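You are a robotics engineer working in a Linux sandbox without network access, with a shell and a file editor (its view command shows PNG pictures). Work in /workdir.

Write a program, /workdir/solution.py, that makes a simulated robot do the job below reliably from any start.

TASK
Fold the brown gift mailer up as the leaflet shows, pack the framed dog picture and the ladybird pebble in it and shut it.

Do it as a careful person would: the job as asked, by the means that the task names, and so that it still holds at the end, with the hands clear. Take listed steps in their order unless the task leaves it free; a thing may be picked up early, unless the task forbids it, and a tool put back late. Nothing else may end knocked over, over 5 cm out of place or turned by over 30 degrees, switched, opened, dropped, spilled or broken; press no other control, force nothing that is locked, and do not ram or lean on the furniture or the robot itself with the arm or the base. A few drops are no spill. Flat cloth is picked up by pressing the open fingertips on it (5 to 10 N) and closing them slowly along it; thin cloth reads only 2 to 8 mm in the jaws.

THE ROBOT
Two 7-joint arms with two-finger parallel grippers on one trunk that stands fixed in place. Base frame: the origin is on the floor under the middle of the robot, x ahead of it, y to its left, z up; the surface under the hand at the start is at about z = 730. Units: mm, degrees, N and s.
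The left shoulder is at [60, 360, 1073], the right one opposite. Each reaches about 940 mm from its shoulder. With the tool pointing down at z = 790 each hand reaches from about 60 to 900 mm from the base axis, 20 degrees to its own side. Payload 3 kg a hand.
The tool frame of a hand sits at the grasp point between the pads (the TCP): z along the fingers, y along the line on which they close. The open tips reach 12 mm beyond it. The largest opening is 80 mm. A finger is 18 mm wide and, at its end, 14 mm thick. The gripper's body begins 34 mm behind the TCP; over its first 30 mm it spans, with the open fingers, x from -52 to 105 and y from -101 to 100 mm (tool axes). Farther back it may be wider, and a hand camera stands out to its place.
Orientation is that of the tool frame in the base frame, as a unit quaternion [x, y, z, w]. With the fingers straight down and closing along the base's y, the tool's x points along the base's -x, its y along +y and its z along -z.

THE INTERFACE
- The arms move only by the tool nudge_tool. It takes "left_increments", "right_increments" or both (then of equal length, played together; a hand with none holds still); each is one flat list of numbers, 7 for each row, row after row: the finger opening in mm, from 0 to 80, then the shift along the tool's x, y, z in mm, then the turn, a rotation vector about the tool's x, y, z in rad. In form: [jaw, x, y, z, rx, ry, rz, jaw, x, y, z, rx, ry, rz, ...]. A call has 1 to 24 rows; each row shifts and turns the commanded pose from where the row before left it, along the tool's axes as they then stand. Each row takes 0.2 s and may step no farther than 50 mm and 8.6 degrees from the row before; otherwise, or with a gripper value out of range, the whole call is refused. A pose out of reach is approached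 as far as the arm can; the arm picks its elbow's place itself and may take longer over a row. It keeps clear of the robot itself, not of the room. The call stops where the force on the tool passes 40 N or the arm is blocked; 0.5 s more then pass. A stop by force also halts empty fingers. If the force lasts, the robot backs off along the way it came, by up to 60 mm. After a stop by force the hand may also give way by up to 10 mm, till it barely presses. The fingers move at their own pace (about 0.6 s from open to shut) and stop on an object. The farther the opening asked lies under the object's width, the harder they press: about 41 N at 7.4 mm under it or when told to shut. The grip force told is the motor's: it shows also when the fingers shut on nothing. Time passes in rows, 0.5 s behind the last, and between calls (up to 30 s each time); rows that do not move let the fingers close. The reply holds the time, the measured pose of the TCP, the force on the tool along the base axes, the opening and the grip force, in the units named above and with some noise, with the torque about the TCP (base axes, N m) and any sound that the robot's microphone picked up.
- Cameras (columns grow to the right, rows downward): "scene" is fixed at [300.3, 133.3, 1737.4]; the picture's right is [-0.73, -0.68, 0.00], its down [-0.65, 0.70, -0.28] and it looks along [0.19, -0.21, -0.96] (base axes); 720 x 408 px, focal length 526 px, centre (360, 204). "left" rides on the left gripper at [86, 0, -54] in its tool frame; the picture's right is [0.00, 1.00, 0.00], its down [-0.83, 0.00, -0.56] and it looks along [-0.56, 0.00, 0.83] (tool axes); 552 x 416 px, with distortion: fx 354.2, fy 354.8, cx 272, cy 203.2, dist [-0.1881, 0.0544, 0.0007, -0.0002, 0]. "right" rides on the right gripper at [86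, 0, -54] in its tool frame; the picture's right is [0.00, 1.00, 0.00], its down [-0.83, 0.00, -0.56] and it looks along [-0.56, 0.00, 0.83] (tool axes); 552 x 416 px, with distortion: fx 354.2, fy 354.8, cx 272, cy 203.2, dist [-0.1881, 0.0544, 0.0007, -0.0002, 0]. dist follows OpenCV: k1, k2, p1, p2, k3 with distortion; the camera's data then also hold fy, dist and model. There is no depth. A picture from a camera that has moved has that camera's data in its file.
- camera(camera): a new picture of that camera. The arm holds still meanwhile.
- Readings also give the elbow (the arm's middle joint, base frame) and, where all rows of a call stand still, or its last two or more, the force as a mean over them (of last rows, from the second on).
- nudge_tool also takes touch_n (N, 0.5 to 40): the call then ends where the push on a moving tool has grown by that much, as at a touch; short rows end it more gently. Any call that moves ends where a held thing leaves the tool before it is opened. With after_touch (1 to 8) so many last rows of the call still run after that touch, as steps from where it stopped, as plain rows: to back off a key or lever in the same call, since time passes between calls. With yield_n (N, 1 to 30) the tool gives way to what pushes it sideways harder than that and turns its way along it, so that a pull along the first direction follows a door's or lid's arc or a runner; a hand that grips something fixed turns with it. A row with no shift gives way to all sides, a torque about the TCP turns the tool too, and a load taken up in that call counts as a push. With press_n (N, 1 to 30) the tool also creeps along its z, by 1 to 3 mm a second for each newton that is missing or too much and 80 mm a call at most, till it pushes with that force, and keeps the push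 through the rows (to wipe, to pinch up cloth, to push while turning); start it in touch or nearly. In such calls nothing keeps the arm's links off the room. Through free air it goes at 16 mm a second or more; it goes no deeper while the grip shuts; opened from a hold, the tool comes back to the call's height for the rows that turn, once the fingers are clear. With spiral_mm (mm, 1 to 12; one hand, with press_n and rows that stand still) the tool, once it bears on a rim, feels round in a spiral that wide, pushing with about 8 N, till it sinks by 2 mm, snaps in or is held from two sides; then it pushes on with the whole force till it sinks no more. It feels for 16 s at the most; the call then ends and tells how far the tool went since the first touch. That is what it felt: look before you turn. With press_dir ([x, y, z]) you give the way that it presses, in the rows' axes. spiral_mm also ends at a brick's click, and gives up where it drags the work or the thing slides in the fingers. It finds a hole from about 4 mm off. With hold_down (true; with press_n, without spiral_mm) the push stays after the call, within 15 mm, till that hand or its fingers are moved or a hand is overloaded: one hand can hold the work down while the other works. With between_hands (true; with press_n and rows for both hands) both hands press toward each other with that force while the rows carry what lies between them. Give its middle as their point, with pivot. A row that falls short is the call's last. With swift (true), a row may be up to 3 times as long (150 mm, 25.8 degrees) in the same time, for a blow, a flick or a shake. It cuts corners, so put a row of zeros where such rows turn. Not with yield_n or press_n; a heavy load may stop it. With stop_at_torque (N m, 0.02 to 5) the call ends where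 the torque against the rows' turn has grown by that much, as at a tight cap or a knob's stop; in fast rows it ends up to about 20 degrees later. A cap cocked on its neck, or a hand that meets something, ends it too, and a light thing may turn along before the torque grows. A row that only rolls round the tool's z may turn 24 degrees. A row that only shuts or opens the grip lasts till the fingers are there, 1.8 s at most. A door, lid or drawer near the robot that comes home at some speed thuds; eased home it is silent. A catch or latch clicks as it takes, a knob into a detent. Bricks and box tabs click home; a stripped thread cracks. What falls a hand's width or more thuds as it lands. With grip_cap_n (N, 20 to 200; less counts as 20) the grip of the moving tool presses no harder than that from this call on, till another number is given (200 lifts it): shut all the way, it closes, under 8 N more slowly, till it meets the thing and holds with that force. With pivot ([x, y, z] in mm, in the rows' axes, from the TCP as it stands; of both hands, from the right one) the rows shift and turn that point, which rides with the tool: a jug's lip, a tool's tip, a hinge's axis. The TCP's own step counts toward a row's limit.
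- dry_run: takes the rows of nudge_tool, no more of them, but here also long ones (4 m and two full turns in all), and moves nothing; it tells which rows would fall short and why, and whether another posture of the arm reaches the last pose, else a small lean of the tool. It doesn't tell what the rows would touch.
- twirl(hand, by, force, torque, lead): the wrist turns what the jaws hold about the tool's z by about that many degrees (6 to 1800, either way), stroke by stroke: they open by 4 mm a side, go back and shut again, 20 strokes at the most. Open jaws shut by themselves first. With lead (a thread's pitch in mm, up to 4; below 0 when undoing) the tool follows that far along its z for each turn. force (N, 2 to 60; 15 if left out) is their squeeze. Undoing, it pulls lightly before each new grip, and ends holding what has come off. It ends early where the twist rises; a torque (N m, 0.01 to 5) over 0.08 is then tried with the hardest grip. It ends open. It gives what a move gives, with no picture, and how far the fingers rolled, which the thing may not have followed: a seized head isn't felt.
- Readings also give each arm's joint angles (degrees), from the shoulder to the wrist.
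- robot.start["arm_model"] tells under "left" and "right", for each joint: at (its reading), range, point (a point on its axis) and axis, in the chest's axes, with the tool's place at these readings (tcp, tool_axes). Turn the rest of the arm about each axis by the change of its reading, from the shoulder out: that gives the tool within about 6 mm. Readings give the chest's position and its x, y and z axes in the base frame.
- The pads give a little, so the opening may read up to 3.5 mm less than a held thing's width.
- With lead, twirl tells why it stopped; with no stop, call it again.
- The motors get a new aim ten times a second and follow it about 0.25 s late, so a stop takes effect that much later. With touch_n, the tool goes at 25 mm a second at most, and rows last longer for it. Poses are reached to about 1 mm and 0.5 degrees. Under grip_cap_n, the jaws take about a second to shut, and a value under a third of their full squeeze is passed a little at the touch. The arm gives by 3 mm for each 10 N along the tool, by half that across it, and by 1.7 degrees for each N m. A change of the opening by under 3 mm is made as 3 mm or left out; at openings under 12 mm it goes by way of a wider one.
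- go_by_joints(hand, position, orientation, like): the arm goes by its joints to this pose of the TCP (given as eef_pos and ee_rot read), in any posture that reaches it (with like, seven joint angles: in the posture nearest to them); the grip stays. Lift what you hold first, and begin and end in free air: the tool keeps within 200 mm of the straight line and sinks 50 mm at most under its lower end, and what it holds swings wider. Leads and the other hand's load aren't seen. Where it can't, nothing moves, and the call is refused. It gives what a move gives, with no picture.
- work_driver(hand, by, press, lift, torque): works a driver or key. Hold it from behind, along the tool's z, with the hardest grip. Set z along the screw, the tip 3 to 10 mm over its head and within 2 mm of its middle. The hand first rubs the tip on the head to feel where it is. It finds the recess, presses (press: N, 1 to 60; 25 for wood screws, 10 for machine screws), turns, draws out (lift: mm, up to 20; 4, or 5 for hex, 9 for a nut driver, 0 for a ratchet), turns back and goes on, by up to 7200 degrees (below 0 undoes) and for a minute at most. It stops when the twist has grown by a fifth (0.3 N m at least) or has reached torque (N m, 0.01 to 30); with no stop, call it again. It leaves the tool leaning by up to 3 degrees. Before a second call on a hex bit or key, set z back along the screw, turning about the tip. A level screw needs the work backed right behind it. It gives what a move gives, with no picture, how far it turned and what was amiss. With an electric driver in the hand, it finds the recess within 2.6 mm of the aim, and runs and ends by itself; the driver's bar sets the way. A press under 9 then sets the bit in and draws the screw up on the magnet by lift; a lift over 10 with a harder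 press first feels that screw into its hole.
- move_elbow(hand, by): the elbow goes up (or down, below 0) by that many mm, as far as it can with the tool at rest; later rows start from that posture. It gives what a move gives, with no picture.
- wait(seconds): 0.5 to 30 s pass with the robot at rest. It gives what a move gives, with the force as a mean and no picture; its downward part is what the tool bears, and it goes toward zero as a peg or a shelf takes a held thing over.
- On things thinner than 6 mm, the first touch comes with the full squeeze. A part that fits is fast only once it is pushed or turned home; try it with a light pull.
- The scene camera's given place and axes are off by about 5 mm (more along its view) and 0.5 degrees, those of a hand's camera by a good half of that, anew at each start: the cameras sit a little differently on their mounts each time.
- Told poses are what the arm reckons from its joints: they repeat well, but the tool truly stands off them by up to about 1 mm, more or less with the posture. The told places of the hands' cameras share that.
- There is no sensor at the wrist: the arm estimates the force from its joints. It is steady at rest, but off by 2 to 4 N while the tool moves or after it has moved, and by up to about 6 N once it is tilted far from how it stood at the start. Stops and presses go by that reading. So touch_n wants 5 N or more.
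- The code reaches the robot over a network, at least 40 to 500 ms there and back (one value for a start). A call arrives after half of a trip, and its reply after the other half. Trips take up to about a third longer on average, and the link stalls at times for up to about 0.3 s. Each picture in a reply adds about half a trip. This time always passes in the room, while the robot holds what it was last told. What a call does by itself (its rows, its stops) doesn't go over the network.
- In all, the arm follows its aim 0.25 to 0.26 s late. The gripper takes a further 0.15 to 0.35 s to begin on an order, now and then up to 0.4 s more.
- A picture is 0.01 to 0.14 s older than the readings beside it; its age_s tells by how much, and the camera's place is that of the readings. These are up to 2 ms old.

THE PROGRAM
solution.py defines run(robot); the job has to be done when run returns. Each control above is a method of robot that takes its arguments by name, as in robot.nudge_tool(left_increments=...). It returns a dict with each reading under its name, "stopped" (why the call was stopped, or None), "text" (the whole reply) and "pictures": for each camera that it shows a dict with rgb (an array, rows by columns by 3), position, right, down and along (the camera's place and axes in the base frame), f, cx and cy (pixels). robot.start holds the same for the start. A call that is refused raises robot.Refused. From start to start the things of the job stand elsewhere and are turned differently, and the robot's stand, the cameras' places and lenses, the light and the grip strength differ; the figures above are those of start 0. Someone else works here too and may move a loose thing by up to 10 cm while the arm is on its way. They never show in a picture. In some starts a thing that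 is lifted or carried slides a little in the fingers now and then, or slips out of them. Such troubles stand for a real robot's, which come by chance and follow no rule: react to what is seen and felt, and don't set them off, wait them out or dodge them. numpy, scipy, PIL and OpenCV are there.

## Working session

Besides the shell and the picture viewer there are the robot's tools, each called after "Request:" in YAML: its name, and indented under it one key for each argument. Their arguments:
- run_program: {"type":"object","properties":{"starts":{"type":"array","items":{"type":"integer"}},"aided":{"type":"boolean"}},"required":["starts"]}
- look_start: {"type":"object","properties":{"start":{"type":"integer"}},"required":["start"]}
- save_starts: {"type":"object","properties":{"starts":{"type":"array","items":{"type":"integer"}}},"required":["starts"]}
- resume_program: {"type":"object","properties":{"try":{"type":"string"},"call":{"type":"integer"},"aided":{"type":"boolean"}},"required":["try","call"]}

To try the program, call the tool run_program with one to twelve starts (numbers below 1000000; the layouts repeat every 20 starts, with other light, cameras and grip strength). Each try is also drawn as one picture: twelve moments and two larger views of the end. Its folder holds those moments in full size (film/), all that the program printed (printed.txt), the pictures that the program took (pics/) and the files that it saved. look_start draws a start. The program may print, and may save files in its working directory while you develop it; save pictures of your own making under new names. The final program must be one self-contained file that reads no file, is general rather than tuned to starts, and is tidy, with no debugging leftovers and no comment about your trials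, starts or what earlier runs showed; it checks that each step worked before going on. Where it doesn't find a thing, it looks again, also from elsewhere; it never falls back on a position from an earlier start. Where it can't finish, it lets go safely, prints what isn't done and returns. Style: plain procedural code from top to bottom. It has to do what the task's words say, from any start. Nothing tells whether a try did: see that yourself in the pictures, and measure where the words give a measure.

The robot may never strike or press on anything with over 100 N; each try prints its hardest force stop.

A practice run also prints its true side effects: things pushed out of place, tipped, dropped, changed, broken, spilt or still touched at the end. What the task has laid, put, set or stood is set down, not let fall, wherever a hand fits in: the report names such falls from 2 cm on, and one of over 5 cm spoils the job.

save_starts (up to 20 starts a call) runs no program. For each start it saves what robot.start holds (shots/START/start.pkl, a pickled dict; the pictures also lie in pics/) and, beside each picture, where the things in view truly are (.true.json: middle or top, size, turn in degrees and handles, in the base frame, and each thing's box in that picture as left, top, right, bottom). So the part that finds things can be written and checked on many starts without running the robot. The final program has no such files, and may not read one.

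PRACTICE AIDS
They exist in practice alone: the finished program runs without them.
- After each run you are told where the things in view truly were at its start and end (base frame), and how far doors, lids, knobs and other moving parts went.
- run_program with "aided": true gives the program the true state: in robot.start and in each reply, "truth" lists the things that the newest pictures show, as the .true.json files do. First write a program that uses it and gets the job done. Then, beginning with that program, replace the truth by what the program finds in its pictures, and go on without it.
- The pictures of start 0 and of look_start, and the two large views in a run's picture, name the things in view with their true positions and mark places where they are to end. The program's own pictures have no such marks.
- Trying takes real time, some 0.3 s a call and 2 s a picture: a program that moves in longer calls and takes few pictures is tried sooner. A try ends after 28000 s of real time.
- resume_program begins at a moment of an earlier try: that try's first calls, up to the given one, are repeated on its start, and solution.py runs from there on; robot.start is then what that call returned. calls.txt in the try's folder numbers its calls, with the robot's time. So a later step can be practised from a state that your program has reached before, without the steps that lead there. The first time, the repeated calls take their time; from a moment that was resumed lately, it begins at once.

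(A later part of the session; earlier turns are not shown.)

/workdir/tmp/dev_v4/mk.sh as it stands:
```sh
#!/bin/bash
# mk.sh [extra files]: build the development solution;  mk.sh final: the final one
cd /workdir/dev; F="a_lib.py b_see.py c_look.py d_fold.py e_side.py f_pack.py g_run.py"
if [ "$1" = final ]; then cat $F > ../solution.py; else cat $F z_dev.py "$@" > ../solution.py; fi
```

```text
truly, at the end (base frame, mm): brown gift mailer middle [442.0, 5.0, 731.0], turned -92.0 degrees; framed dog picture middle [524.0, -394.0, 738.0], turned -180.0 degrees; brown gift mailer inside top [446.0, 5.0, 733.0], turned -92.0 degrees; ladybird pebble middle [527.0, 396.0, 740.0], turned -2.0 degrees; brown gift mailer right lid wing middle [490.0, -90.0, 841.0], turned to 0.0 degrees (shut 90.0, open 0.0); brown gift mailer tuck flap middle [489.0, 4.0, 916.0], turned to 0.3 degrees (shut 90.0, open 0.0); brown gift mailer right front ear middle [410.0, -73.0, 760.0], turned to 92.8 degrees (shut 90.0, open 0.0); brown gift mailer lid middle [492.0, 4.0, 840.0], turned to 4.2 degrees (shut 90.0, open 0.0); brown gift mailer front wall middle [390.0, 7.0, 761.0], turned to 88.4 degrees (shut 90.0, open 0.0); brown gift mailer right back ear middle [469.0, -76.0, 760.0], turned to 89.7 degrees (shut 90.0, open 0.0); brown gift mailer right outer wall middle [439.0, -108.0, 732.0], turned to 0.5 degrees (shut 90.0, open 0.0); brown gift mailer right wall top middle [438.0, -141.0, 732.0], turned to 0.0 degrees (shut 90.0, open 0.0); brown gift mailer back wall middle [494.0, 4.0, 761.0], turned to 88.6 degrees (shut 90.0, open 0.0); brown gift mailer right inner wall middle [437.0, -173.0, 732.0], turned to 0.1 degrees (shut 90.0, open 0.0); brown gift mailer left wall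 top middle [444.0, 85.0, 791.0], turned to 90.0 degrees (shut 90.0, open 0.0); brown gift mailer left lid wing middle [496.0, 97.0, 841.0], turned to -1.3 degrees (shut 90.0, open 0.0)
truly, parts that move: brown gift mailer left inner wall turns from 90 (shut) to 0 (open) degrees: -0 at the start, -0 to 108.1 on the way, 89.3 at the end; brown gift mailer left wall top turns from 90 (shut) to 0 (open) degrees: -0 at the start, -0 to 98.9 on the way, 90 at the end; brown gift mailer left front ear turns from 90 (shut) to 0 (open) degrees: -0 at the start, -0 to 164.4 on the way, 89.4 at the end; brown gift mailer left outer wall turns from 90 (shut) to 0 (open) degrees: -0 at the start, -0 to 90.4 on the way, 89.5 at the end; brown gift mailer right lid wing turns from 90 (shut) to 0 (open) degrees: 0 at the start, 0 to 0 on the way, 0 at the end; brown gift mailer left back ear turns from 90 (shut) to 0 (open) degrees: 0 at the start, -18.3 to 159.3 on the way, 89.4 at the end; brown gift mailer right back ear turns from 90 (shut) to 0 (open) degrees: 0 at the start, -18.3 to 158.7 on the way, 89.7 at the end; brown gift mailer front wall turns from 90 (shut) to 0 (open) degrees: 0 at the start, 0 to 132.1 on the way, 88.4 at the end
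Could not fold the front wall: the front panel stands at only 14 degrees
Could not lock the left side: stopped in row 19 (left hand): the force on the tool passed its limit at 40 N (the readings are from after the stop); the commanded pose is now the measured one
Could not lock the left side: the tab of the left side did not click into its slot
Could not lock the left side: the tab of the left side did not click into its slot
Could not lock the left side: stopped in row 7 (left hand): the force on the tool passed its limit at 56 N (the readings are from after the stop); the commanded pose is now the measured one
Could not lock the left side: the tab of the left side did not click into its slot
Not done: lock the left side, lock the right side, pack the picture, pack the pebble, fold the tuck flap, fold the right wing, fold the left wing, shut the lid

start 212: the program ran to its end; ended at 867 s after 432 calls; force stops 0; side effects: none; picture: runs/067_start212/film.png
truly, at the start (base frame, mm): brown gift mailer middle [448.0, -43.0, 731.0], turned 136.0 degrees; framed dog picture middle [543.0, -303.0, 738.0], turned -65.0 degrees; brown gift mailer inside top [445.0, -46.0, 733.0], turned 136.0 degrees; ladybird pebble middle [524.0, 272.0, 740.0], turned -81.0 degrees; teal painting smock middle [749.0, -367.0, 754.0], its own corners (two of the hem, then the upper outer ends) [[762.0, -271.0, 735.0], [837.0, -453.0, 733.0], [774.0, -410.0, 738.0], [694.0, -372.0, 733.0]], the middle of its top edge [815.0, -343.0, 731.0], 20% lying open; brown gift mailer left inner wall middle [577.0, -166.0, 731.0], turned to -0.0 degrees (shut 90.0, open 0.0); brown gift mailer left wall top middle [554.0, -144.0, 731.0], turned to -0.0 degrees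 (shut 90.0, open 0.0); brown gift mailer left back ear middle [467.0, -171.0, 731.0], turned to 0.0 degrees (shut 90.0, open 0.0); brown gift mailer left outer wall middle [530.0, -121.0, 731.0], turned to -0.0 degrees (shut 90.0, open 0.0); yellow painted t-shirt middle [746.0, 360.0, 762.0], its own corners (two of the hem, then the upper outer ends) [[667.0, 355.0, 731.0], [739.0, 364.0, 731.0], [795.0, 261.0, 731.0], [691.0, 436.0, 731.0]], the middle of its top edge [830.0, 337.0, 735.0], 20% lying open; brown gift mailer right front ear middle [429.0, 85.0, 731.0], turned to -0.0 degrees (shut 90.0, open 0.0); brown gift mailer left lid wing middle [405.0, -224.0, 731.0], turned to 0.0 degrees (shut 90.0, open 0.0); brown gift mailer front wall middle [504.0, 15.0, 731.0], turned to 0.0 degrees (shut 90.0, open 0.0); brown gift mailer left front ear middle [577.0, -56.0, 731.0], turned to -0.0 degrees (shut 90.0, open 0.0); mailer leaflet middle [835.0, -41.0, 863.0], turned -84.0 degrees; brown gift mailer right outer wall middle [366.0, 35.0, 731.0], turned to -0.0 degrees (shut 90.0, open 0.0)
truly, at the end (base frame, mm): brown gift mailer right wall top middle [439.0, -81.0, 791.0], turned to 82.4 degrees (shut 90.0, open 0.0); brown gift mailer left wall top middle [437.0, 80.0, 791.0], turned to 89.6 degrees (shut 90.0, open 0.0); brown gift mailer left lid wing middle [437.0, 69.0, 768.0], turned to 95.2 degrees (shut 90.0, open 0.0); brown gift mailer right lid wing middle [440.0, -71.0, 768.0], turned to 94.7 degrees (shut 90.0, open 0.0); brown gift mailer left outer wall middle [436.0, 83.0, 761.0], turned to 89.5 degrees (shut 90.0, open 0.0); brown gift mailer right outer wall middle [439.0, -84.0, 761.0], turned to 89.6 degrees (shut 90.0, open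 0.0); brown gift mailer right inner wall middle [439.0, -77.0, 763.0], turned to 96.8 degrees (shut 90.0, open 0.0); brown gift mailer left inner wall middle [437.0, 76.0, 762.0], turned to 89.7 degrees (shut 90.0, open 0.0); brown gift mailer lid middle [438.0, -1.0, 790.0], turned to 90.1 degrees (shut 90.0, open 0.0); brown gift mailer back wall middle [489.0, 0.0, 761.0], turned to 91.1 degrees (shut 90.0, open 0.0); brown gift mailer front wall middle [386.0, -1.0, 761.0], turned to 89.3 degrees (shut 90.0, open 0.0); yellow painted t-shirt middle [745.0, 359.0, 760.0], its own corners (two of the hem, then the upper outer ends) [[667.0, 355.0, 731.0], [739.0, 363.0, 731.0], [795.0, 261.0, 731.0], [691.0, 436.0, 731.0]], the middle of its top edge [830.0, 337.0, 735.0], 21% lying open
truly, parts that move: brown gift mailer left inner wall turns from 90 (shut) to 0 (open) degrees: -0 at the start, -0.1 to 108.5 on the way, 89.7 at the end; brown gift mailer left wall top turns from 90 (shut) to 0 (open) degrees: -0 at the start, -0.1 to 97.9 on the way, 89.6 at the end; brown gift mailer left back ear turns from 90 (shut) to 0 (open) degrees: 0 at the start, -16.8 to 162.1 on the way, 89.5 at the end; brown gift mailer left outer wall turns from 90 (shut) to 0 (open) degrees: -0 at the start, -0 to 90.5 on the way, 89.5 at the end; brown gift mailer right front ear turns from 90 (shut) to 0 (open) degrees: -0 at the start, -0 to 162.8 on the way, 89.4 at the end; brown gift mailer left lid wing turns from 90 (shut) to 0 (open) degrees: 0 at the start, 0 to 164.5 on the way, 95.2 at the end; brown gift mailer front wall turns from 90 (shut) to 0 (open) degrees: 0 at the start, 0 to 127.7 on the way, 89.3 at the end; brown gift mailer left front ear turns from 90 (shut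) to 0 (open) degrees: -0 at the start, -55.9 to 163.2 on the way, 89.4 at the end
Could not pack the pebble: the pebble is not gripped squarely
The mailer is folded, packed and shut.

start 214: the program ran to its end; ended at 817 s after 410 calls; force stops 0; side effects: none; picture: runs/067_start214/film.png
truly, at the start (base frame, mm): brown gift mailer middle [595.0, 4.0, 731.0], turned -120.0 degrees; framed dog picture middle [660.0, -269.0, 738.0], turned 35.0 degrees; brown gift mailer inside top [598.0, 2.0, 733.0], turned -120.0 degrees; ladybird pebble middle [685.0, 271.0, 740.0], turned -73.0 degrees; brown gift mailer right inner wall middle [506.0, -150.0, 731.0], turned to -0.0 degrees (shut 90.0, open 0.0); brown gift mailer right wall top middle [522.0, -123.0, 731.0], turned to -0.0 degrees (shut 90.0, open 0.0); brown gift mailer left front ear middle [577.0, 132.0, 731.0], turned to -0.0 degrees (shut 90.0, open 0.0); brown gift mailer right outer wall middle [539.0, -94.0, 731.0], turned to -0.0 degrees (shut 90.0, open 0.0); brown gift mailer right back ear middle [613.0, -125.0, 731.0], turned to 0.0 degrees (shut 90.0, open 0.0); brown gift mailer front wall middle [525.0, 44.0, 731.0], turned to 0.0 degrees (shut 90.0, open 0.0); brown gift mailer right front ear middle [475.0, -45.0, 731.0], turned to -0.0 degrees (shut 90.0, open 0.0); brown gift mailer left outer wall middle [651.0, 102.0, 731.0], turned to -0.0 degrees (shut 90.0, open 0.0); brown gift mailer left wall top middle [667.0, 130.0, 731.0], turned to -0.0 degrees (shut 90.0, open 0.0); brown gift mailer left inner wall middle [683.0, 158.0, 731.0], turned to -0.0 degrees (shut 90.0, open 0.0); brown gift mailer right lid wing middle [688.0, -157.0, 731.0],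 turned to 0.0 degrees (shut 90.0, open 0.0); brown gift mailer back wall middle [665.0, -37.0, 731.0], turned to -0.0 degrees (shut 90.0, open 0.0)
truly, at the end (base frame, mm): brown gift mailer right wall top middle [468.0, -79.0, 791.0], turned to 88.4 degrees (shut 90.0, open 0.0); brown gift mailer left wall top middle [463.0, 82.0, 791.0], turned to 88.5 degrees (shut 90.0, open 0.0); brown gift mailer right lid wing middle [468.0, -69.0, 768.0], turned to 94.2 degrees (shut 90.0, open 0.0); brown gift mailer right outer wall middle [468.0, -82.0, 761.0], turned to 89.5 degrees (shut 90.0, open 0.0); brown gift mailer left outer wall middle [463.0, 85.0, 761.0], turned to 89.5 degrees (shut 90.0, open 0.0); brown gift mailer left lid wing middle [465.0, 71.0, 768.0], turned to 95.1 degrees (shut 90.0, open 0.0); brown gift mailer right inner wall middle [468.0, -75.0, 762.0], turned to 90.9 degrees (shut 90.0, open 0.0); brown gift mailer left inner wall middle [464.0, 78.0, 762.0], turned to 90.8 degrees (shut 90.0, open 0.0); brown gift mailer lid middle [466.0, 1.0, 789.0], turned to 90.3 degrees (shut 90.0, open 0.0); brown gift mailer front wall middle [414.0, 0.0, 761.0], turned to 89.4 degrees (shut 90.0, open 0.0); brown gift mailer back wall middle [517.0, 3.0, 761.0], turned to 91.0 degrees (shut 90.0, open 0.0)
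truly, parts that move: brown gift mailer right inner wall turns from 90 (shut) to 0 (open) degrees: -0 at the start, -0 to 107.9 on the way, 90.9 at the end; brown gift mailer right wall top turns from 90 (shut) to 0 (open) degrees: -0 at the start, -0.4 to 99.2 on the way, 88.4 at the end; brown gift mailer left front ear turns from 90 (shut) to 0 (open) degrees: -0 at the start, -0 to 163.8 on the way, 89.4 at the end; brown gift mailer right outer wall turns from 90 (shut) to 0 (open) degrees: -0 at the start, -1.8 to 90.4 on the way, 89.5 at the end; brown gift mailer right back ear turns from 90 (shut) to 0 (open) degrees: 0 at the start, -16.4 to 160.4 on the way, 89.5 at the end; brown gift mailer front wall turns from 90 (shut) to 0 (open) degrees: 0 at the start, 0 to 131.4 on the way, 89.4 at the end; brown gift mailer right front ear turns from 90 (shut) to 0 (open) degrees: -0 at the start, -0 to 163.4 on the way, 89.4 at the end; brown gift mailer left outer wall turns from 90 (shut) to 0 (open) degrees: -0 at the start, -0 to 90.4 on the way, 89.5 at the end
Could not fold the front wall: the front panel stands at only 13 degrees
The mailer is folded, packed and shut.

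start 215: the program ran to its end; ended at 818 s after 396 calls; force stops 1, the hardest at 40 N; side effects: none; picture: runs/067_start215/film.png
truly, at the start (base frame, mm): brown gift mailer middle [445.0, 128.0, 731.0], turned -88.0 degrees; framed dog picture middle [557.0, -169.0, 738.0], turned -133.0 degrees; brown gift mailer inside top [449.0, 128.0, 733.0], turned -88.0 degrees; ladybird pebble middle [576.0, 378.0, 740.0], turned -99.0 degrees; brown gift mailer left inner wall middle [440.0, 306.0, 731.0], turned to -0.0 degrees (shut 90.0, open 0.0); brown gift mailer left wall top middle [441.0, 274.0, 731.0], turned to -0.0 degrees (shut 90.0, open 0.0); brown gift mailer left outer wall middle [442.0, 241.0, 731.0], turned to -0.0 degrees (shut 90.0, open 0.0); brown gift mailer left back ear middle [522.0, 233.0, 731.0], turned to 0.0 degrees (shut 90.0, open 0.0); brown gift mailer left lid wing middle [603.0, 226.0, 731.0], turned to 0.0 degrees (shut 90.0, open 0.0); brown gift mailer left front ear middle [363.0, 228.0, 731.0], turned to -0.0 degrees (shut 90.0, open 0.0); brown gift mailer back wall middle [527.0, 130.0, 731.0], turned to -0.0 degrees (shut 90.0, open 0.0); brown gift mailer lid middle [606.0, 133.0, 731.0], turned to -0.0 degrees (shut 90.0, open 0.0); brown gift mailer front wall middle [365.0, 125.0, 731.0], turned to 0.0 degrees (shut 90.0, open 0.0); teal painting smock middle [749.0, -267.0, 754.0], its own corners (two of the hem, then the upper outer ends) [[762.0, -171.0, 735.0], [837.0, -353.0, 733.0], [774.0, -310.0, 738.0], [694.0, -272.0, 733.0]], the middle of its top edge [815.0, -243.0, 731.0], 20% lying open; yellow painted t-shirt middle [746.0, 460.0, 762.0], its own corners (two of the hem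, then the upper outer ends) [[667.0, 455.0, 731.0], [739.0, 464.0, 731.0], [795.0, 361.0, 731.0], [691.0, 536.0, 731.0]], the middle of its top edge [830.0, 437.0, 735.0], 20% lying open; brown gift mailer tuck flap middle [681.0, 135.0, 731.0], turned to -0.0 degrees (shut 90.0, open 0.0)
truly, at the end (base frame, mm): brown gift mailer middle [437.0, -5.0, 731.0], turned -90.0 degrees; brown gift mailer left wall top middle [438.0, 76.0, 791.0], turned to 88.5 degrees (shut 90.0, open 0.0); brown gift mailer right wall top middle [437.0, -85.0, 791.0], turned to 90.1 degrees (shut 90.0, open 0.0); brown gift mailer left lid wing middle [438.0, 66.0, 768.0], turned to 93.6 degrees (shut 90.0, open 0.0); brown gift mailer right lid wing middle [437.0, -75.0, 768.0], turned to 93.7 degrees (shut 90.0, open 0.0); brown gift mailer left outer wall middle [438.0, 79.0, 761.0], turned to 89.5 degrees (shut 90.0, open 0.0); brown gift mailer right outer wall middle [437.0, -88.0, 761.0], turned to 89.5 degrees (shut 90.0, open 0.0); brown gift mailer left inner wall middle [438.0, 72.0, 762.0], turned to 90.8 degrees (shut 90.0, open 0.0); brown gift mailer right inner wall middle [437.0, -81.0, 762.0], turned to 89.2 degrees (shut 90.0, open 0.0); brown gift mailer lid middle [438.0, -5.0, 790.0], turned to 90.0 degrees (shut 90.0, open 0.0); brown gift mailer tuck flap middle [388.0, -4.0, 763.0], turned to 89.6 degrees (shut 90.0, open 0.0); brown gift mailer back wall middle [488.0, -5.0, 761.0], turned to 91.1 degrees (shut 90.0, open 0.0); brown gift mailer front wall middle [385.0, -4.0, 761.0], turned to 89.3 degrees (shut 90.0, open 0.0); teal painting smock middle [749.0, -267.0, 754.0], its own corners (two of the hem, then the upper outer ends) [[762.0, -171.0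, 735.0], [837.0, -353.0, 733.0], [774.0, -310.0, 738.0], [694.0, -272.0, 733.0]], the middle of its top edge [815.0, -243.0, 731.0], 20% lying open
truly, parts that move: brown gift mailer left inner wall turns from 90 (shut) to 0 (open) degrees: -0 at the start, -0 to 105.3 on the way, 90.8 at the end; brown gift mailer left wall top turns from 90 (shut) to 0 (open) degrees: -0 at the start, -0 to 98.3 on the way, 88.5 at the end; brown gift mailer left outer wall turns from 90 (shut) to 0 (open) degrees: -0 at the start, -0 to 90.5 on the way, 89.5 at the end; brown gift mailer left back ear turns from 90 (shut) to 0 (open) degrees: 0 at the start, -17 to 161.7 on the way, 89.5 at the end; brown gift mailer left lid wing turns from 90 (shut) to 0 (open) degrees: 0 at the start, -0.2 to 163.1 on the way, 93.6 at the end; brown gift mailer left front ear turns from 90 (shut) to 0 (open) degrees: -0 at the start, -0 to 166.3 on the way, 89.5 at the end; brown gift mailer back wall turns from 90 (shut) to 0 (open) degrees: -0 at the start, -0.4 to 143.9 on the way, 91.1 at the end; brown gift mailer lid turns from 90 (shut) to 0 (open) degrees: -0 at the start, -0 to 90 on the way, 90 at the end
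Could not fold the front wall: stopped in row 2 (right hand): the force on the tool passed its limit at 40 N (the readings are from after the stop); the commanded pose is now the measured one
The mailer is folded, packed and shut.
```

```bash
cd /workdir; cp -r dev dev_tmp 2>/dev/null; rm -rf dev_tmp; mkdir -p dev/old/v7; cp dev/[a-g]_*.py dev/old/v7/; ls runs/067_start206 runs/067_start206/pics | head -40; head -c 1500 runs/067_start206/calls.txt; cat dev/tr.sh; cat dev/st.py
```

```text
runs/067_start206:
calls.txt
film
film.png
pics
printed.txt
solution.py

runs/067_start206/pics:
000_left.json
000_left.png
000_right.json
000_right.png
000_scene.json
000_scene.png
002_right.json
002_right.png
003_left.json
003_left.png
006_right.json
006_right.png
007_left.json
007_left.png
010_right.json
010_right.png
020_right.json
020_right.png
025_left.json
025_left.png
038_right.json
038_right.png
040_left.json
040_left.png
046_left.json
046_left.png
057_left.json
057_left.png
061_right.json
061_right.png
063_left.json
1 1.5 s nudge_tool
2 1.8 s camera
3 2.2 s camera
4 5.4 s nudge_tool
5 5.8 s camera
6 6.3 s camera
7 12.2 s nudge_tool
8 12.5 s camera
9 14.1 s nudge_tool
10 16.5 s nudge_tool
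11 18.4 s nudge_tool
12 19.8 s nudge_tool
13 22.8 s nudge_tool
14 24.6 s nudge_tool
15 27.4 s nudge_tool
16 27.7 s camera
17 30.6 s go_by_joints
18 31.6 s nudge_tool
19 34.1 s nudge_tool
20 34.4 s camera
21 36.0 s nudge_tool
22 38.3 s nudge_tool
23 40.3 s nudge_tool
24 41.9 s nudge_tool
25 44.2 s nudge_tool
26 45.6 s nudge_tool
27 48.2 s nudge_tool
28 49.8 s nudge_tool
29 53.1 s nudge_tool
30 53.4 s camera
31 53.8 s camera
32 57.2 s go_by_joints
33 60.5 s go_by_joints
34 61.6 s nudge_tool
35 64.2 s nudge_tool
36 64.5 s camera
37 66.2 s nudge_tool
38 68.5 s nudge_tool
39 70.8 s nudge_tool
40 72.2 s nudge_tool
41 74.2 s nudge_tool
42 76.0 s nudge_tool
43 79.0 s nudge_tool
44 79.3 s camera
45 81.8 s go_by_joints
46 82.9 s nudge_tool
47 83.8 s nudge_tool
48 84.1 s camera
49 84.6 s camera
50 90.6 s nudge_tool
51 92.1 s nudge_tool
52 93.1 s nudge_tool
53 93.3 s camera
54 96.0 s nudge_tool
55 97.8 s nudge_tool
56 100.0 s nudge_tool
57 103.8 s nudge_tool
58 107.9 s nudge_tool
59 110.2 s nudge_tool
60 122.9 s wait
61 125.3 s nudge_tool
62 127.8 s go_by_joints
63 129.3 s nudge_tool
64 131.1 s nudge_tool
65 134.7 s go_by_joints
66 136.3 s nudge_tool
67 136.6 s camera
68 137.1 s camera
69 138.8 s nudge_tool
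70 139.1 s camera
71 139.6 s camera
72 145.7 s nudge_tool
73 146.8 s nudge_tool
74 148.1 s nudge_tool
75 149.1#!/bin/bash
# tr.sh RUN [first last]: compact trace
awk -v a=${2:-0} -v b=${3:-9999} '{ if ($1 ~ /^#/) { n=substr($1,2)+0 } if (n>=a && n<=b) print }' /workdir/runs/$1*/trace.txt | sed -E 's/dog\[.*//; s/; the commanded pose is now the measured one//; s/ q\[[^]]*\]//g; s/>photo:[0-9]+//; s/stopped in //; s/ nudge / /' | sed -E "${DROP:-s/zzz//}" | cut -c1-${W:-300}
"""st.py RUNDIR STEP [extra.py...]: build a dev solution that starts with the state saved before that step."""
import sys, pickle, glob, re, subprocess, numpy as np
run=glob.glob('/workdir/runs/%s*'%sys.argv[1])[0]; k=int(sys.argv[2])
st=pickle.load(open(f'{run}/state{k}.pkl','rb')); st.pop('heard',None)
open('/workdir/tmp/_state.py','w').write('\nDEV.update(first=%d,state=%r)\n'%(k,pickle.dumps(st,protocol=2).hex()))
subprocess.run(['./mk.sh','/workdir/tmp/_state.py',*sys.argv[3:]])
print(run.split('/')[-1],[l for l in open(run+'/trace.txt') if l.startswith('== %d '%k)], open(run+'/calls.txt').read().count('\n'))
```

View /workdir/runs/067_start206/film.png

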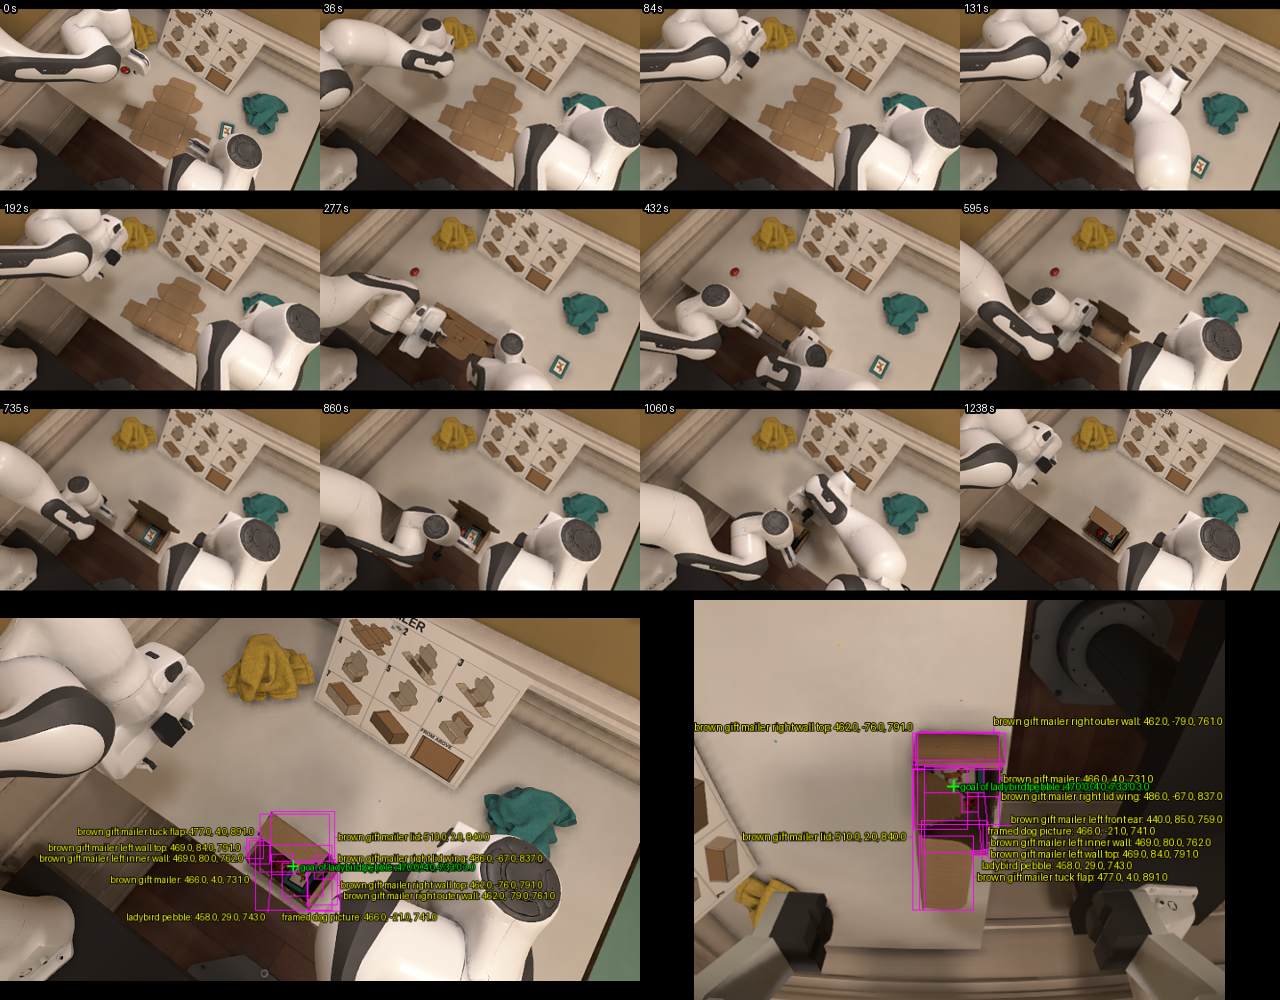

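```bash
cd /workdir/dev; echo "DEV.update(last=3)" > /workdir/tmp/e_last3.py; ./mk.sh /workdir/tmp/e_last3.py; diff old/v6/d_fold.py d_fold.py; diff old/v6/a_lib.py a_lib.py
```

```text
44c44,45
<     push(s, way, 12, V)
---
>     go({s: way}, press_n=12, press_dir=(S['aim'][s][1].T @ box_frame()[1] @ V).tolist())
>     rest(s)
133a134,138
> def load(s):
>     """The force on a hand, along the box's axes."""
>     return box_frame()[1].T @ S['reply'][HAND[s] + '_ft_force']
> 
> 
202,210c207,209
< def push(s, way, force, toward, **options):
<     """Play waypoints while the hand keeps up a force along a direction of the box frame."""
<     go({s: way}, press_n=force, press_dir=(S['aim'][s][1].T @ box_frame()[1] @ toward).tolist(), **options)
<     rest(s)
< 
< 
< def bear_down(s, force):
<     """Let a hand that is in touch press down, and keep that up till it is moved."""
<     push(s, [shifted(s)] * 10, force, -W, hold_down=True)
---
> def bear_down(s, force, **options):
>     """Let a hand that is in touch press down with about this force; the arm gives 0.3 mm a newton."""
>     go({s: [shifted(s, 0.3 * (load(s)[2] - force) * W, 2)]}, **options)
```

Request:
run_program:
  starts: [203,205,207,209,214]
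  aided: true

```text
start 203: the program ran to its end; ended at 134 s after 74 calls; force stops 1, the hardest at 40 N; side effects: none; picture: runs/068_start203/film.png
truly, at the start (base frame, mm): brown gift mailer middle [472.0, 77.0, 731.0], turned -75.0 degrees; framed dog picture middle [546.0, -309.0, 738.0], turned -174.0 degrees; brown gift mailer inside top [476.0, 78.0, 733.0], turned -75.0 degrees; ladybird pebble middle [553.0, 293.0, 740.0], turned -107.0 degrees; brown gift mailer right inner wall middle [518.0, -95.0, 731.0], turned to -0.0 degrees (shut 90.0, open 0.0); brown gift mailer left lid wing middle [603.0, 209.0, 731.0], turned to 0.0 degrees (shut 90.0, open 0.0); brown gift mailer right wall top middle [509.0, -64.0, 731.0], turned to -0.0 degrees (shut 90.0, open 0.0); brown gift mailer left back ear middle [522.0, 197.0, 731.0], turned to 0.0 degrees (shut 90.0, open 0.0); yellow painted t-shirt middle [746.0, 410.0, 762.0], its own corners (two of the hem, then the upper outer ends) [[667.0, 405.0, 731.0], [739.0, 414.0, 731.0], [795.0, 311.0, 731.0], [691.0, 486.0, 731.0]], the middle of its top edge [830.0, 387.0, 735.0], 20% lying open; teal painting smock middle [749.0, -317.0, 754.0], its own corners (two of the hem, then the upper outer ends) [[762.0, -221.0, 735.0], [837.0, -403.0, 733.0], [774.0, -360.0, 738.0], [694.0, -322.0, 733.0]], the middle of its top edge [815.0, -293.0, 731.0], 20% lying open; brown gift mailer right outer wall middle [501.0, -32.0, 731.0], turned to -0.0 degrees (shut 90.0, open 0.0); brown gift mailer right back ear middle [575.0, -1.0, 731.0], turned to 0.0 degrees (shut 90.0, open 0.0); brown gift mailer lid middle [627.0, 119.0, 731.0], turned to -0.0 degrees (shut 90.0, open 0.0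); brown gift mailer tuck flap middle [700.0, 138.0, 731.0], turned to -0.0 degrees (shut 90.0, open 0.0); brown gift mailer left inner wall middle [426.0, 249.0, 731.0], turned to -0.0 degrees (shut 90.0, open 0.0); brown gift mailer left wall top middle [434.0, 218.0, 731.0], turned to -0.0 degrees (shut 90.0, open 0.0)
truly, at the end (base frame, mm): brown gift mailer middle [482.0, 79.0, 732.0], turned -72.0 degrees; framed dog picture middle [473.0, -395.0, 738.0], turned 180.0 degrees; brown gift mailer inside top [486.0, 80.0, 733.0], turned -72.0 degrees; ladybird pebble middle [474.0, 395.0, 740.0], turned -2.0 degrees; brown gift mailer right front ear middle [459.0, -36.0, 759.0], turned to -0.1 degrees (shut 90.0, open 0.0); brown gift mailer left front ear middle [397.0, 160.0, 759.0], turned to -0.0 degrees (shut 90.0, open 0.0); brown gift mailer left inner wall middle [428.0, 249.0, 732.0], turned to -0.0 degrees (shut 90.0, open 0.0); brown gift mailer left wall top middle [438.0, 218.0, 732.0], turned to -0.0 degrees (shut 90.0, open 0.0); brown gift mailer left back ear middle [527.0, 201.0, 732.0], turned to 0.1 degrees (shut 90.0, open 0.0); brown gift mailer left outer wall middle [448.0, 187.0, 732.0], turned to 0.0 degrees (shut 90.0, open 0.0); brown gift mailer right inner wall middle [536.0, -90.0, 732.0], turned to -0.0 degrees (shut 90.0, open 0.0); brown gift mailer right wall top middle [526.0, -60.0, 732.0], turned to -0.0 degrees (shut 90.0, open 0.0); brown gift mailer left lid wing middle [607.0, 217.0, 732.0], turned to 0.0 degrees (shut 90.0, open 0.0); brown gift mailer right outer wall middle [516.0, -29.0, 732.0], turned to 0.1 degrees (shut 90.0, open 0.0); brown gift mailer front wall middle [428.0, 62.0, 760.0], turned to 79.3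 degrees (shut 90.0, open 0.0); brown gift mailer back wall middle [559.0, 104.0, 732.0], turned to 0.0 degrees (shut 90.0, open 0.0)
truly, parts that move: brown gift mailer right inner wall turns from 90 (shut) to 0 (open) degrees: -0 at the start, -0 to -0 on the way, -0 at the end; brown gift mailer left lid wing turns from 90 (shut) to 0 (open) degrees: 0 at the start, 0 to 0 on the way, 0 at the end; brown gift mailer right wall top turns from 90 (shut) to 0 (open) degrees: -0 at the start, -0 to -0 on the way, -0 at the end; brown gift mailer left back ear turns from 90 (shut) to 0 (open) degrees: 0 at the start, 0 to 0.1 on the way, 0.1 at the end; brown gift mailer right outer wall turns from 90 (shut) to 0 (open) degrees: -0 at the start, -0 to 0.6 on the way, 0.1 at the end; brown gift mailer right back ear turns from 90 (shut) to 0 (open) degrees: 0 at the start, 0 to 0 on the way, 0 at the end; brown gift mailer lid turns from 90 (shut) to 0 (open) degrees: -0 at the start, -0 to -0 on the way, -0 at the end; brown gift mailer tuck flap turns from 90 (shut) to 0 (open) degrees: -0 at the start, -0 to -0 on the way, -0 at the end
TROUBLE 3 fold the front wall call 43 stopped in row 16 (right hand): the force on the tool passed its limit at 40 N (the readings are from after the stop); the command ['fold_front:781', 'lift_front:763']
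END t 132.9

start 205: the program ran to its end; ended at 150 s after 70 calls; force stops 1, the hardest at 40 N; side effects: none; picture: runs/068_start205/film.png
truly, at the start (base frame, mm): brown gift mailer middle [438.0, 61.0, 731.0], turned -102.0 degrees; framed dog picture middle [524.0, -303.0, 738.0], turned -18.0 degrees; brown gift mailer inside top [442.0, 60.0, 733.0], turned -102.0 degrees; ladybird pebble middle [514.0, 339.0, 740.0], turned -74.0 degrees; brown gift mailer left inner wall middle [475.0, 235.0, 731.0], turned to -0.0 degrees (shut 90.0, open 0.0); brown gift mailer left wall top middle [469.0, 204.0, 731.0], turned to -0.0 degrees (shut 90.0, open 0.0); brown gift mailer left outer wall middle [462.0, 171.0, 731.0], turned to -0.0 degrees (shut 90.0, open 0.0); brown gift mailer left back ear middle [537.0, 144.0, 731.0], turned to 0.0 degrees (shut 90.0, open 0.0); brown gift mailer left front ear middle [382.0, 178.0, 731.0], turned to -0.0 degrees (shut 90.0, open 0.0); brown gift mailer right lid wing middle [576.0, -64.0, 731.0], turned to 0.0 degrees (shut 90.0, open 0.0); teal painting smock middle [699.0, -317.0, 754.0], its own corners (two of the hem, then the upper outer ends) [[712.0, -221.0, 735.0], [787.0, -403.0, 733.0], [723.0, -360.0, 738.0], [644.0, -323.0, 733.0]], the middle of its top edge [765.0, -293.0, 731.0], 20% lying open; brown gift mailer left lid wing middle [615.0, 119.0, 731.0], turned to 0.0 degrees (shut 90.0, open 0.0); yellow painted t-shirt middle [696.0, 409.0, 762.0], its own corners (two of the hem, then the upper outer ends) [[617.0, 405.0, 731.0], [689.0, 413.0, 731.0], [745.0, 311.0, 731.0], [641.0, 486.0, 731.0]], the middle of its top edge [780.0, 387.0, 735.0], 20% lying open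; brown gift mailer right back ear middle [495.0, -56.0, 731.0], turned to 0.0 degrees (shut 90.0, open 0.0); brown gift mailer tuck flap middle [669.0, 12.0, 731.0], turned to -0.0 degrees (shut 90.0, open 0.0); brown gift mailer back wall middle [518.0, 44.0, 731.0], turned to -0.0 degrees (shut 90.0, open 0.0)
truly, at the end (base frame, mm): brown gift mailer middle [449.0, 59.0, 732.0], turned -100.0 degrees; framed dog picture middle [420.0, -395.0, 738.0], turned 0.0 degrees; brown gift mailer inside top [452.0, 59.0, 733.0], turned -100.0 degrees; ladybird pebble middle [421.0, 394.0, 740.0], turned 0.0 degrees; brown gift mailer left front ear middle [409.0, 170.0, 759.0], turned to 0.0 degrees (shut 90.0, open 0.0); brown gift mailer left inner wall middle [478.0, 235.0, 732.0], turned to -0.0 degrees (shut 90.0, open 0.0); brown gift mailer right inner wall middle [419.0, -116.0, 732.0], turned to -0.0 degrees (shut 90.0, open 0.0); brown gift mailer left wall top middle [473.0, 203.0, 732.0], turned to -0.0 degrees (shut 90.0, open 0.0); brown gift mailer right front ear middle [375.0, -32.0, 759.0], turned to -0.0 degrees (shut 90.0, open 0.0); brown gift mailer right wall top middle [424.0, -84.0, 732.0], turned to -0.1 degrees (shut 90.0, open 0.0); brown gift mailer left outer wall middle [467.0, 171.0, 732.0], turned to 0.0 degrees (shut 90.0, open 0.0); brown gift mailer right outer wall middle [430.0, -52.0, 732.0], turned to 0.2 degrees (shut 90.0, open 0.0); brown gift mailer right back ear middle [510.0, -55.0, 732.0], turned to 0.0 degrees (shut 90.0, open 0.0); brown gift mailer left back ear middle [544.0, 147.0, 732.0], turned to 0.1 degrees (shut 90.0, open 0.0); brown gift mailer front wall middle [392.0, 69.0, 760.0], turned to 77.8 degrees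 (shut 90.0, open 0.0); brown gift mailer right lid wing middle [591.0, -60.0, 732.0], turned to -0.0 degrees (shut 90.0, open 0.0)
truly, parts that move: brown gift mailer left inner wall turns from 90 (shut) to 0 (open) degrees: -0 at the start, -0 to -0 on the way, -0 at the end; brown gift mailer left wall top turns from 90 (shut) to 0 (open) degrees: -0 at the start, -0 to -0 on the way, -0 at the end; brown gift mailer left outer wall turns from 90 (shut) to 0 (open) degrees: -0 at the start, -0 to -0 on the way, 0 at the end; brown gift mailer left back ear turns from 90 (shut) to 0 (open) degrees: 0 at the start, 0 to 0.1 on the way, 0.1 at the end; brown gift mailer left front ear turns from 90 (shut) to 0 (open) degrees: -0 at the start, -0 to -0 on the way, 0 at the end; brown gift mailer right lid wing turns from 90 (shut) to 0 (open) degrees: 0 at the start, 0 to 0 on the way, -0 at the end; brown gift mailer left lid wing turns from 90 (shut) to 0 (open) degrees: 0 at the start, 0 to 0.1 on the way, 0.1 at the end; brown gift mailer right back ear turns from 90 (shut) to 0 (open) degrees: 0 at the start, 0 to 0 on the way, 0 at the end
TROUBLE 3 fold the front wall call 43 stopped in row 4 (right hand): the force on the tool passed its limit at 40 N (the readings are from after the stop); the commande ['fold_front:785']
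END t 148.4

start 207: the program ran to its end; ended at 147 s after 76 calls; force stops 0; side effects: none; picture: runs/068_start207/film.png
truly, at the start (base frame, mm): brown gift mailer middle [434.0, 53.0, 731.0], turned -102.0 degrees; framed dog picture middle [537.0, -298.0, 738.0], turned 140.0 degrees; brown gift mailer inside top [438.0, 53.0, 733.0], turned -102.0 degrees; ladybird pebble middle [581.0, 294.0, 740.0], turned -101.0 degrees; brown gift mailer right inner wall middle [398.0, -121.0, 731.0], turned to -0.0 degrees (shut 90.0, open 0.0); brown gift mailer right back ear middle [491.0, -63.0, 731.0], turned to 0.0 degrees (shut 90.0, open 0.0); brown gift mailer left back ear middle [533.0, 138.0, 731.0], turned to 0.0 degrees (shut 90.0, open 0.0); brown gift mailer left inner wall middle [470.0, 228.0, 731.0], turned to -0.0 degrees (shut 90.0, open 0.0); brown gift mailer right wall top middle [405.0, -89.0, 731.0], turned to -0.0 degrees (shut 90.0, open 0.0); brown gift mailer right lid wing middle [573.0, -71.0, 731.0], turned to 0.0 degrees (shut 90.0, open 0.0); brown gift mailer left wall top middle [464.0, 196.0, 731.0], turned to -0.0 degrees (shut 90.0, open 0.0); brown gift mailer left outer wall middle [457.0, 164.0, 731.0], turned to -0.0 degrees (shut 90.0, open 0.0); brown gift mailer left lid wing middle [610.0, 112.0, 731.0], turned to 0.0 degrees (shut 90.0, open 0.0); brown gift mailer right outer wall middle [411.0, -57.0, 731.0], turned to -0.0 degrees (shut 90.0, open 0.0); brown gift mailer back wall middle [514.0, 37.0, 731.0], turned to -0.0 degrees (shut 90.0, open 0.0); brown gift mailer left front ear middle [377.0, 170.0, 731.0], turned to -0.0 degrees (shut 90.0, open 0.0)
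truly, at the end (base frame, mm): brown gift mailer middle [444.0, 52.0, 732.0], turned -98.0 degrees; framed dog picture middle [473.0, -395.0, 738.0], turned -180.0 degrees; brown gift mailer inside top [448.0, 52.0, 733.0], turned -98.0 degrees; ladybird pebble middle [472.0, 394.0, 740.0], turned 0.0 degrees; brown gift mailer left front ear middle [401.0, 161.0, 759.0], turned to 0.0 degrees (shut 90.0, open 0.0); brown gift mailer right inner wall middle [421.0, -124.0, 732.0], turned to -0.0 degrees (shut 90.0, open 0.0); brown gift mailer left inner wall middle [467.0, 229.0, 732.0], turned to -0.0 degrees (shut 90.0, open 0.0); brown gift mailer right front ear middle [374.0, -42.0, 759.0], turned to 0.0 degrees (shut 90.0, open 0.0); brown gift mailer left wall top middle [463.0, 197.0, 732.0], turned to -0.0 degrees (shut 90.0, open 0.0); brown gift mailer right wall top middle [425.0, -92.0, 732.0], turned to -0.0 degrees (shut 90.0, open 0.0); brown gift mailer left outer wall middle [459.0, 164.0, 732.0], turned to 0.0 degrees (shut 90.0, open 0.0); brown gift mailer right outer wall middle [429.0, -60.0, 732.0], turned to 0.0 degrees (shut 90.0, open 0.0); brown gift mailer right back ear middle [510.0, -60.0, 732.0], turned to 0.0 degrees (shut 90.0, open 0.0); brown gift mailer left back ear middle [537.0, 143.0, 732.0], turned to 0.1 degrees (shut 90.0, open 0.0); brown gift mailer front wall middle [387.0, 60.0, 760.0], turned to 77.4 degrees (shut 90.0, open 0.0); brown gift mailer right lid wing middle [591.0, -62.0, 732.0], turned to 0.0 degrees (shut 90.0, open 0.0)
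truly, parts that move: brown gift mailer right inner wall turns from 90 (shut) to 0 (open) degrees: -0 at the start, -0 to -0 on the way, -0 at the end; brown gift mailer right back ear turns from 90 (shut) to 0 (open) degrees: 0 at the start, 0 to 0 on the way, 0 at the end; brown gift mailer left back ear turns from 90 (shut) to 0 (open) degrees: 0 at the start, 0 to 0.1 on the way, 0.1 at the end; brown gift mailer left inner wall turns from 90 (shut) to 0 (open) degrees: -0 at the start, -0 to -0 on the way, -0 at the end; brown gift mailer right wall top turns from 90 (shut) to 0 (open) degrees: -0 at the start, -0 to -0 on the way, -0 at the end; brown gift mailer right lid wing turns from 90 (shut) to 0 (open) degrees: 0 at the start, 0 to 0 on the way, 0 at the end; brown gift mailer left wall top turns from 90 (shut) to 0 (open) degrees: -0 at the start, -0 to -0 on the way, -0 at the end; brown gift mailer left outer wall turns from 90 (shut) to 0 (open) degrees: -0 at the start, -0 to 0.1 on the way, 0 at the end
TROUBLE 3 fold the front wall call 52 the front panel stands at only 16 degrees ['fold_front:790', 'check_fold:611']
END t 146.1

start 209: the program ran to its end; ended at 133 s after 69 calls; force stops 0; side effects: none; picture: runs/068_start209/film.png
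truly, at the start (base frame, mm): brown gift mailer middle [376.0, 26.0, 731.0], turned -112.0 degrees; framed dog picture middle [491.0, -339.0, 738.0], turned -28.0 degrees; brown gift mailer inside top [380.0, 25.0, 733.0], turned -112.0 degrees; ladybird pebble middle [513.0, 239.0, 740.0], turned -124.0 degrees; mailer leaflet middle [798.0, -85.0, 863.0], turned -95.0 degrees; brown gift mailer tuck flap middle [595.0, -62.0, 731.0], turned to -0.0 degrees (shut 90.0, open 0.0); brown gift mailer right lid wing middle [490.0, -120.0, 731.0], turned to 0.0 degrees (shut 90.0, open 0.0); brown gift mailer lid middle [525.0, -34.0, 731.0], turned to -0.0 degrees (shut 90.0, open 0.0); brown gift mailer right back ear middle [412.0, -98.0, 731.0], turned to 0.0 degrees (shut 90.0, open 0.0); teal painting smock middle [699.0, -417.0, 754.0], its own corners (two of the hem, then the upper outer ends) [[712.0, -321.0, 735.0], [787.0, -503.0, 733.0], [723.0, -460.0, 738.0], [644.0, -423.0, 733.0]], the middle of its top edge [765.0, -393.0, 731.0], 20% lying open; brown gift mailer left back ear middle [488.0, 92.0, 731.0], turned to 0.0 degrees (shut 90.0, open 0.0); brown gift mailer left lid wing middle [560.0, 53.0, 731.0], turned to 0.0 degrees (shut 90.0, open 0.0); yellow painted t-shirt middle [696.0, 309.0, 762.0], its own corners (two of the hem, then the upper outer ends) [[617.0, 305.0, 731.0], [689.0, 313.0, 731.0], [745.0, 211.0, 731.0], [641.0, 386.0, 731.0]], the middle of its top edge [780.0, 287.0, 735.0], 20% lying open; brown gift mailer left inner wall middle [443.0, 191.0, 731.0], turned to -0.0 degrees (shut 90.0, open 0.0); brown gift mailer left wall top middle [431.0, 162.0, 731.0], turned to -0.0 degrees (shut 90.0, open 0.0); brown gift mailer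 back wall middle [451.0, -4.0, 731.0], turned to -0.0 degrees (shut 90.0, open 0.0)
truly, at the end (base frame, mm): brown gift mailer middle [380.0, 25.0, 732.0], turned -111.0 degrees; framed dog picture middle [423.0, -398.0, 738.0], turned 0.0 degrees; brown gift mailer inside top [384.0, 24.0, 733.0], turned -111.0 degrees; ladybird pebble middle [423.0, 395.0, 740.0], turned -178.0 degrees; brown gift mailer left front ear middle [361.0, 142.0, 759.0], turned to 0.0 degrees (shut 90.0, open 0.0); brown gift mailer left inner wall middle [442.0, 192.0, 732.0], turned to -0.0 degrees (shut 90.0, open 0.0); brown gift mailer left wall top middle [431.0, 162.0, 732.0], turned to -0.0 degrees (shut 90.0, open 0.0); brown gift mailer right lid wing middle [498.0, -119.0, 732.0], turned to 0.0 degrees (shut 90.0, open 0.0); brown gift mailer right back ear middle [418.0, -98.0, 732.0], turned to 0.0 degrees (shut 90.0, open 0.0); brown gift mailer left outer wall middle [420.0, 131.0, 732.0], turned to 0.1 degrees (shut 90.0, open 0.0); brown gift mailer right inner wall middle [317.0, -141.0, 732.0], turned to -0.0 degrees (shut 90.0, open 0.0); brown gift mailer right wall top middle [329.0, -111.0, 732.0], turned to -0.0 degrees (shut 90.0, open 0.0); brown gift mailer right outer wall middle [340.0, -80.0, 732.0], turned to 0.0 degrees (shut 90.0, open 0.0); brown gift mailer right front ear middle [290.0, -50.0, 759.0], turned to 0.0 degrees (shut 90.0, open 0.0); brown gift mailer left back ear middle [490.0, 93.0, 732.0], turned to 0.1 degrees (shut 90.0, open 0.0); brown gift mailer lid middle [530.0, -31.0, 732.0], turned to -0.0 degrees (shut 90.0, open 0.0)
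truly, parts that move: brown gift mailer tuck flap turns from 90 (shut) to 0 (open) degrees: -0 at the start, -0 to -0 on the way, -0 at the end; brown gift mailer right lid wing turns from 90 (shut) to 0 (open) degrees: 0 at the start, 0 to 0 on the way, 0 at the end; brown gift mailer lid turns from 90 (shut) to 0 (open) degrees: -0 at the start, -0 to -0 on the way, -0 at the end; brown gift mailer right back ear turns from 90 (shut) to 0 (open) degrees: 0 at the start, 0 to 0 on the way, 0 at the end; brown gift mailer left back ear turns from 90 (shut) to 0 (open) degrees: 0 at the start, 0 to 0.1 on the way, 0.1 at the end; brown gift mailer left lid wing turns from 90 (shut) to 0 (open) degrees: 0 at the start, 0 to 0 on the way, 0 at the end; brown gift mailer left inner wall turns from 90 (shut) to 0 (open) degrees: -0 at the start, -0 to -0 on the way, -0 at the end; brown gift mailer left wall top turns from 90 (shut) to 0 (open) degrees: -0 at the start, -0 to -0 on the way, -0 at the end
TROUBLE 2 move the pebble aside call 25 stopped in row 5 (left hand): the held thing left the tool; the commanded pose is now the measured one ['set_aside:718', 'put_down:679']
END t 132.1

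start 214: the program ran to its end; ended at 149 s after 78 calls; force stops 0; side effects: none; picture: runs/068_start214/film.png
truly, at the start (base frame, mm): brown gift mailer middle [595.0, 4.0, 731.0], turned -120.0 degrees; framed dog picture middle [660.0, -269.0, 738.0], turned 35.0 degrees; brown gift mailer inside top [598.0, 2.0, 733.0], turned -120.0 degrees; ladybird pebble middle [685.0, 271.0, 740.0], turned -73.0 degrees; brown gift mailer right inner wall middle [506.0, -150.0, 731.0], turned to -0.0 degrees (shut 90.0, open 0.0); brown gift mailer right wall top middle [522.0, -123.0, 731.0], turned to -0.0 degrees (shut 90.0, open 0.0); brown gift mailer left front ear middle [577.0, 132.0, 731.0], turned to -0.0 degrees (shut 90.0, open 0.0); brown gift mailer right outer wall middle [539.0, -94.0, 731.0], turned to -0.0 degrees (shut 90.0, open 0.0); brown gift mailer right back ear middle [613.0, -125.0, 731.0], turned to 0.0 degrees (shut 90.0, open 0.0); brown gift mailer front wall middle [525.0, 44.0, 731.0], turned to 0.0 degrees (shut 90.0, open 0.0); brown gift mailer right front ear middle [475.0, -45.0, 731.0], turned to -0.0 degrees (shut 90.0, open 0.0); brown gift mailer left outer wall middle [651.0, 102.0, 731.0], turned to -0.0 degrees (shut 90.0, open 0.0); brown gift mailer left wall top middle [667.0, 130.0, 731.0], turned to -0.0 degrees (shut 90.0, open 0.0); brown gift mailer left inner wall middle [683.0, 158.0, 731.0], turned to -0.0 degrees (shut 90.0, open 0.0); brown gift mailer right lid wing middle [688.0, -157.0, 731.0], turned to 0.0 degrees (shut 90.0, open 0.0); brown gift mailer back wall middle [665.0, -37.0, 731.0], turned to -0.0 degrees (shut 90.0, open 0.0)
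truly, at the end (base frame, mm): brown gift mailer middle [604.0, -1.0, 732.0], turned -124.0 degrees; framed dog picture middle [569.0, -395.0, 738.0], turned 0.0 degrees; brown gift mailer inside top [607.0, -4.0, 733.0], turned -124.0 degrees; ladybird pebble middle [570.0, 394.0, 740.0], turned -1.0 degrees; brown gift mailer left front ear middle [614.0, 116.0, 759.0], turned to 0.0 degrees (shut 90.0, open 0.0); brown gift mailer right inner wall middle [505.0, -149.0, 732.0], turned to -0.0 degrees (shut 90.0, open 0.0); brown gift mailer right wall top middle [523.0, -123.0, 732.0], turned to 0.0 degrees (shut 90.0, open 0.0); brown gift mailer right front ear middle [500.0, -55.0, 759.0], turned to 0.0 degrees (shut 90.0, open 0.0); brown gift mailer right back ear middle [613.0, -131.0, 732.0], turned to 0.1 degrees (shut 90.0, open 0.0); brown gift mailer right outer wall middle [541.0, -95.0, 732.0], turned to 0.0 degrees (shut 90.0, open 0.0); brown gift mailer front wall middle [557.0, 30.0, 760.0], turned to 78.7 degrees (shut 90.0, open 0.0); brown gift mailer right lid wing middle [686.0, -168.0, 732.0], turned to 0.0 degrees (shut 90.0, open 0.0); brown gift mailer left wall top middle [685.0, 120.0, 732.0], turned to -0.0 degrees (shut 90.0, open 0.0); brown gift mailer left inner wall middle [703.0, 147.0, 732.0], turned to -0.0 degrees (shut 90.0, open 0.0); brown gift mailer left outer wall middle [667.0, 93.0, 732.0], turned to 0.1 degrees (shut 90.0, open 0.0); brown gift mailer back wall middle [672.0, -46.0, 732.0], turned to 0.0 degrees (shut 90.0, open 0.0)
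truly, parts that move: brown gift mailer right inner wall turns from 90 (shut) to 0 (open) degrees: -0 at the start, -0 to -0 on the way, -0 at the end; brown gift mailer right wall top turns from 90 (shut) to 0 (open) degrees: -0 at the start, -0 to -0 on the way, 0 at the end; brown gift mailer left front ear turns from 90 (shut) to 0 (open) degrees: -0 at the start, -0 to -0 on the way, 0 at the end; brown gift mailer right outer wall turns from 90 (shut) to 0 (open) degrees: -0 at the start, -0 to -0 on the way, 0 at the end; brown gift mailer right back ear turns from 90 (shut) to 0 (open) degrees: 0 at the start, 0 to 0.1 on the way, 0.1 at the end; brown gift mailer front wall turns from 90 (shut) to 0 (open) degrees: 0 at the start, 0 to 133 on the way, 78.7 at the end; brown gift mailer right front ear turns from 90 (shut) to 0 (open) degrees: -0 at the start, -0 to -0 on the way, 0 at the end; brown gift mailer left outer wall turns from 90 (shut) to 0 (open) degrees: -0 at the start, -0 to 0.1 on the way, 0.1 at the end
TROUBLE 3 fold the front wall call 53 the front panel stands at only 13 degrees ['fold_front:790', 'check_fold:611']
END t 147.7
```

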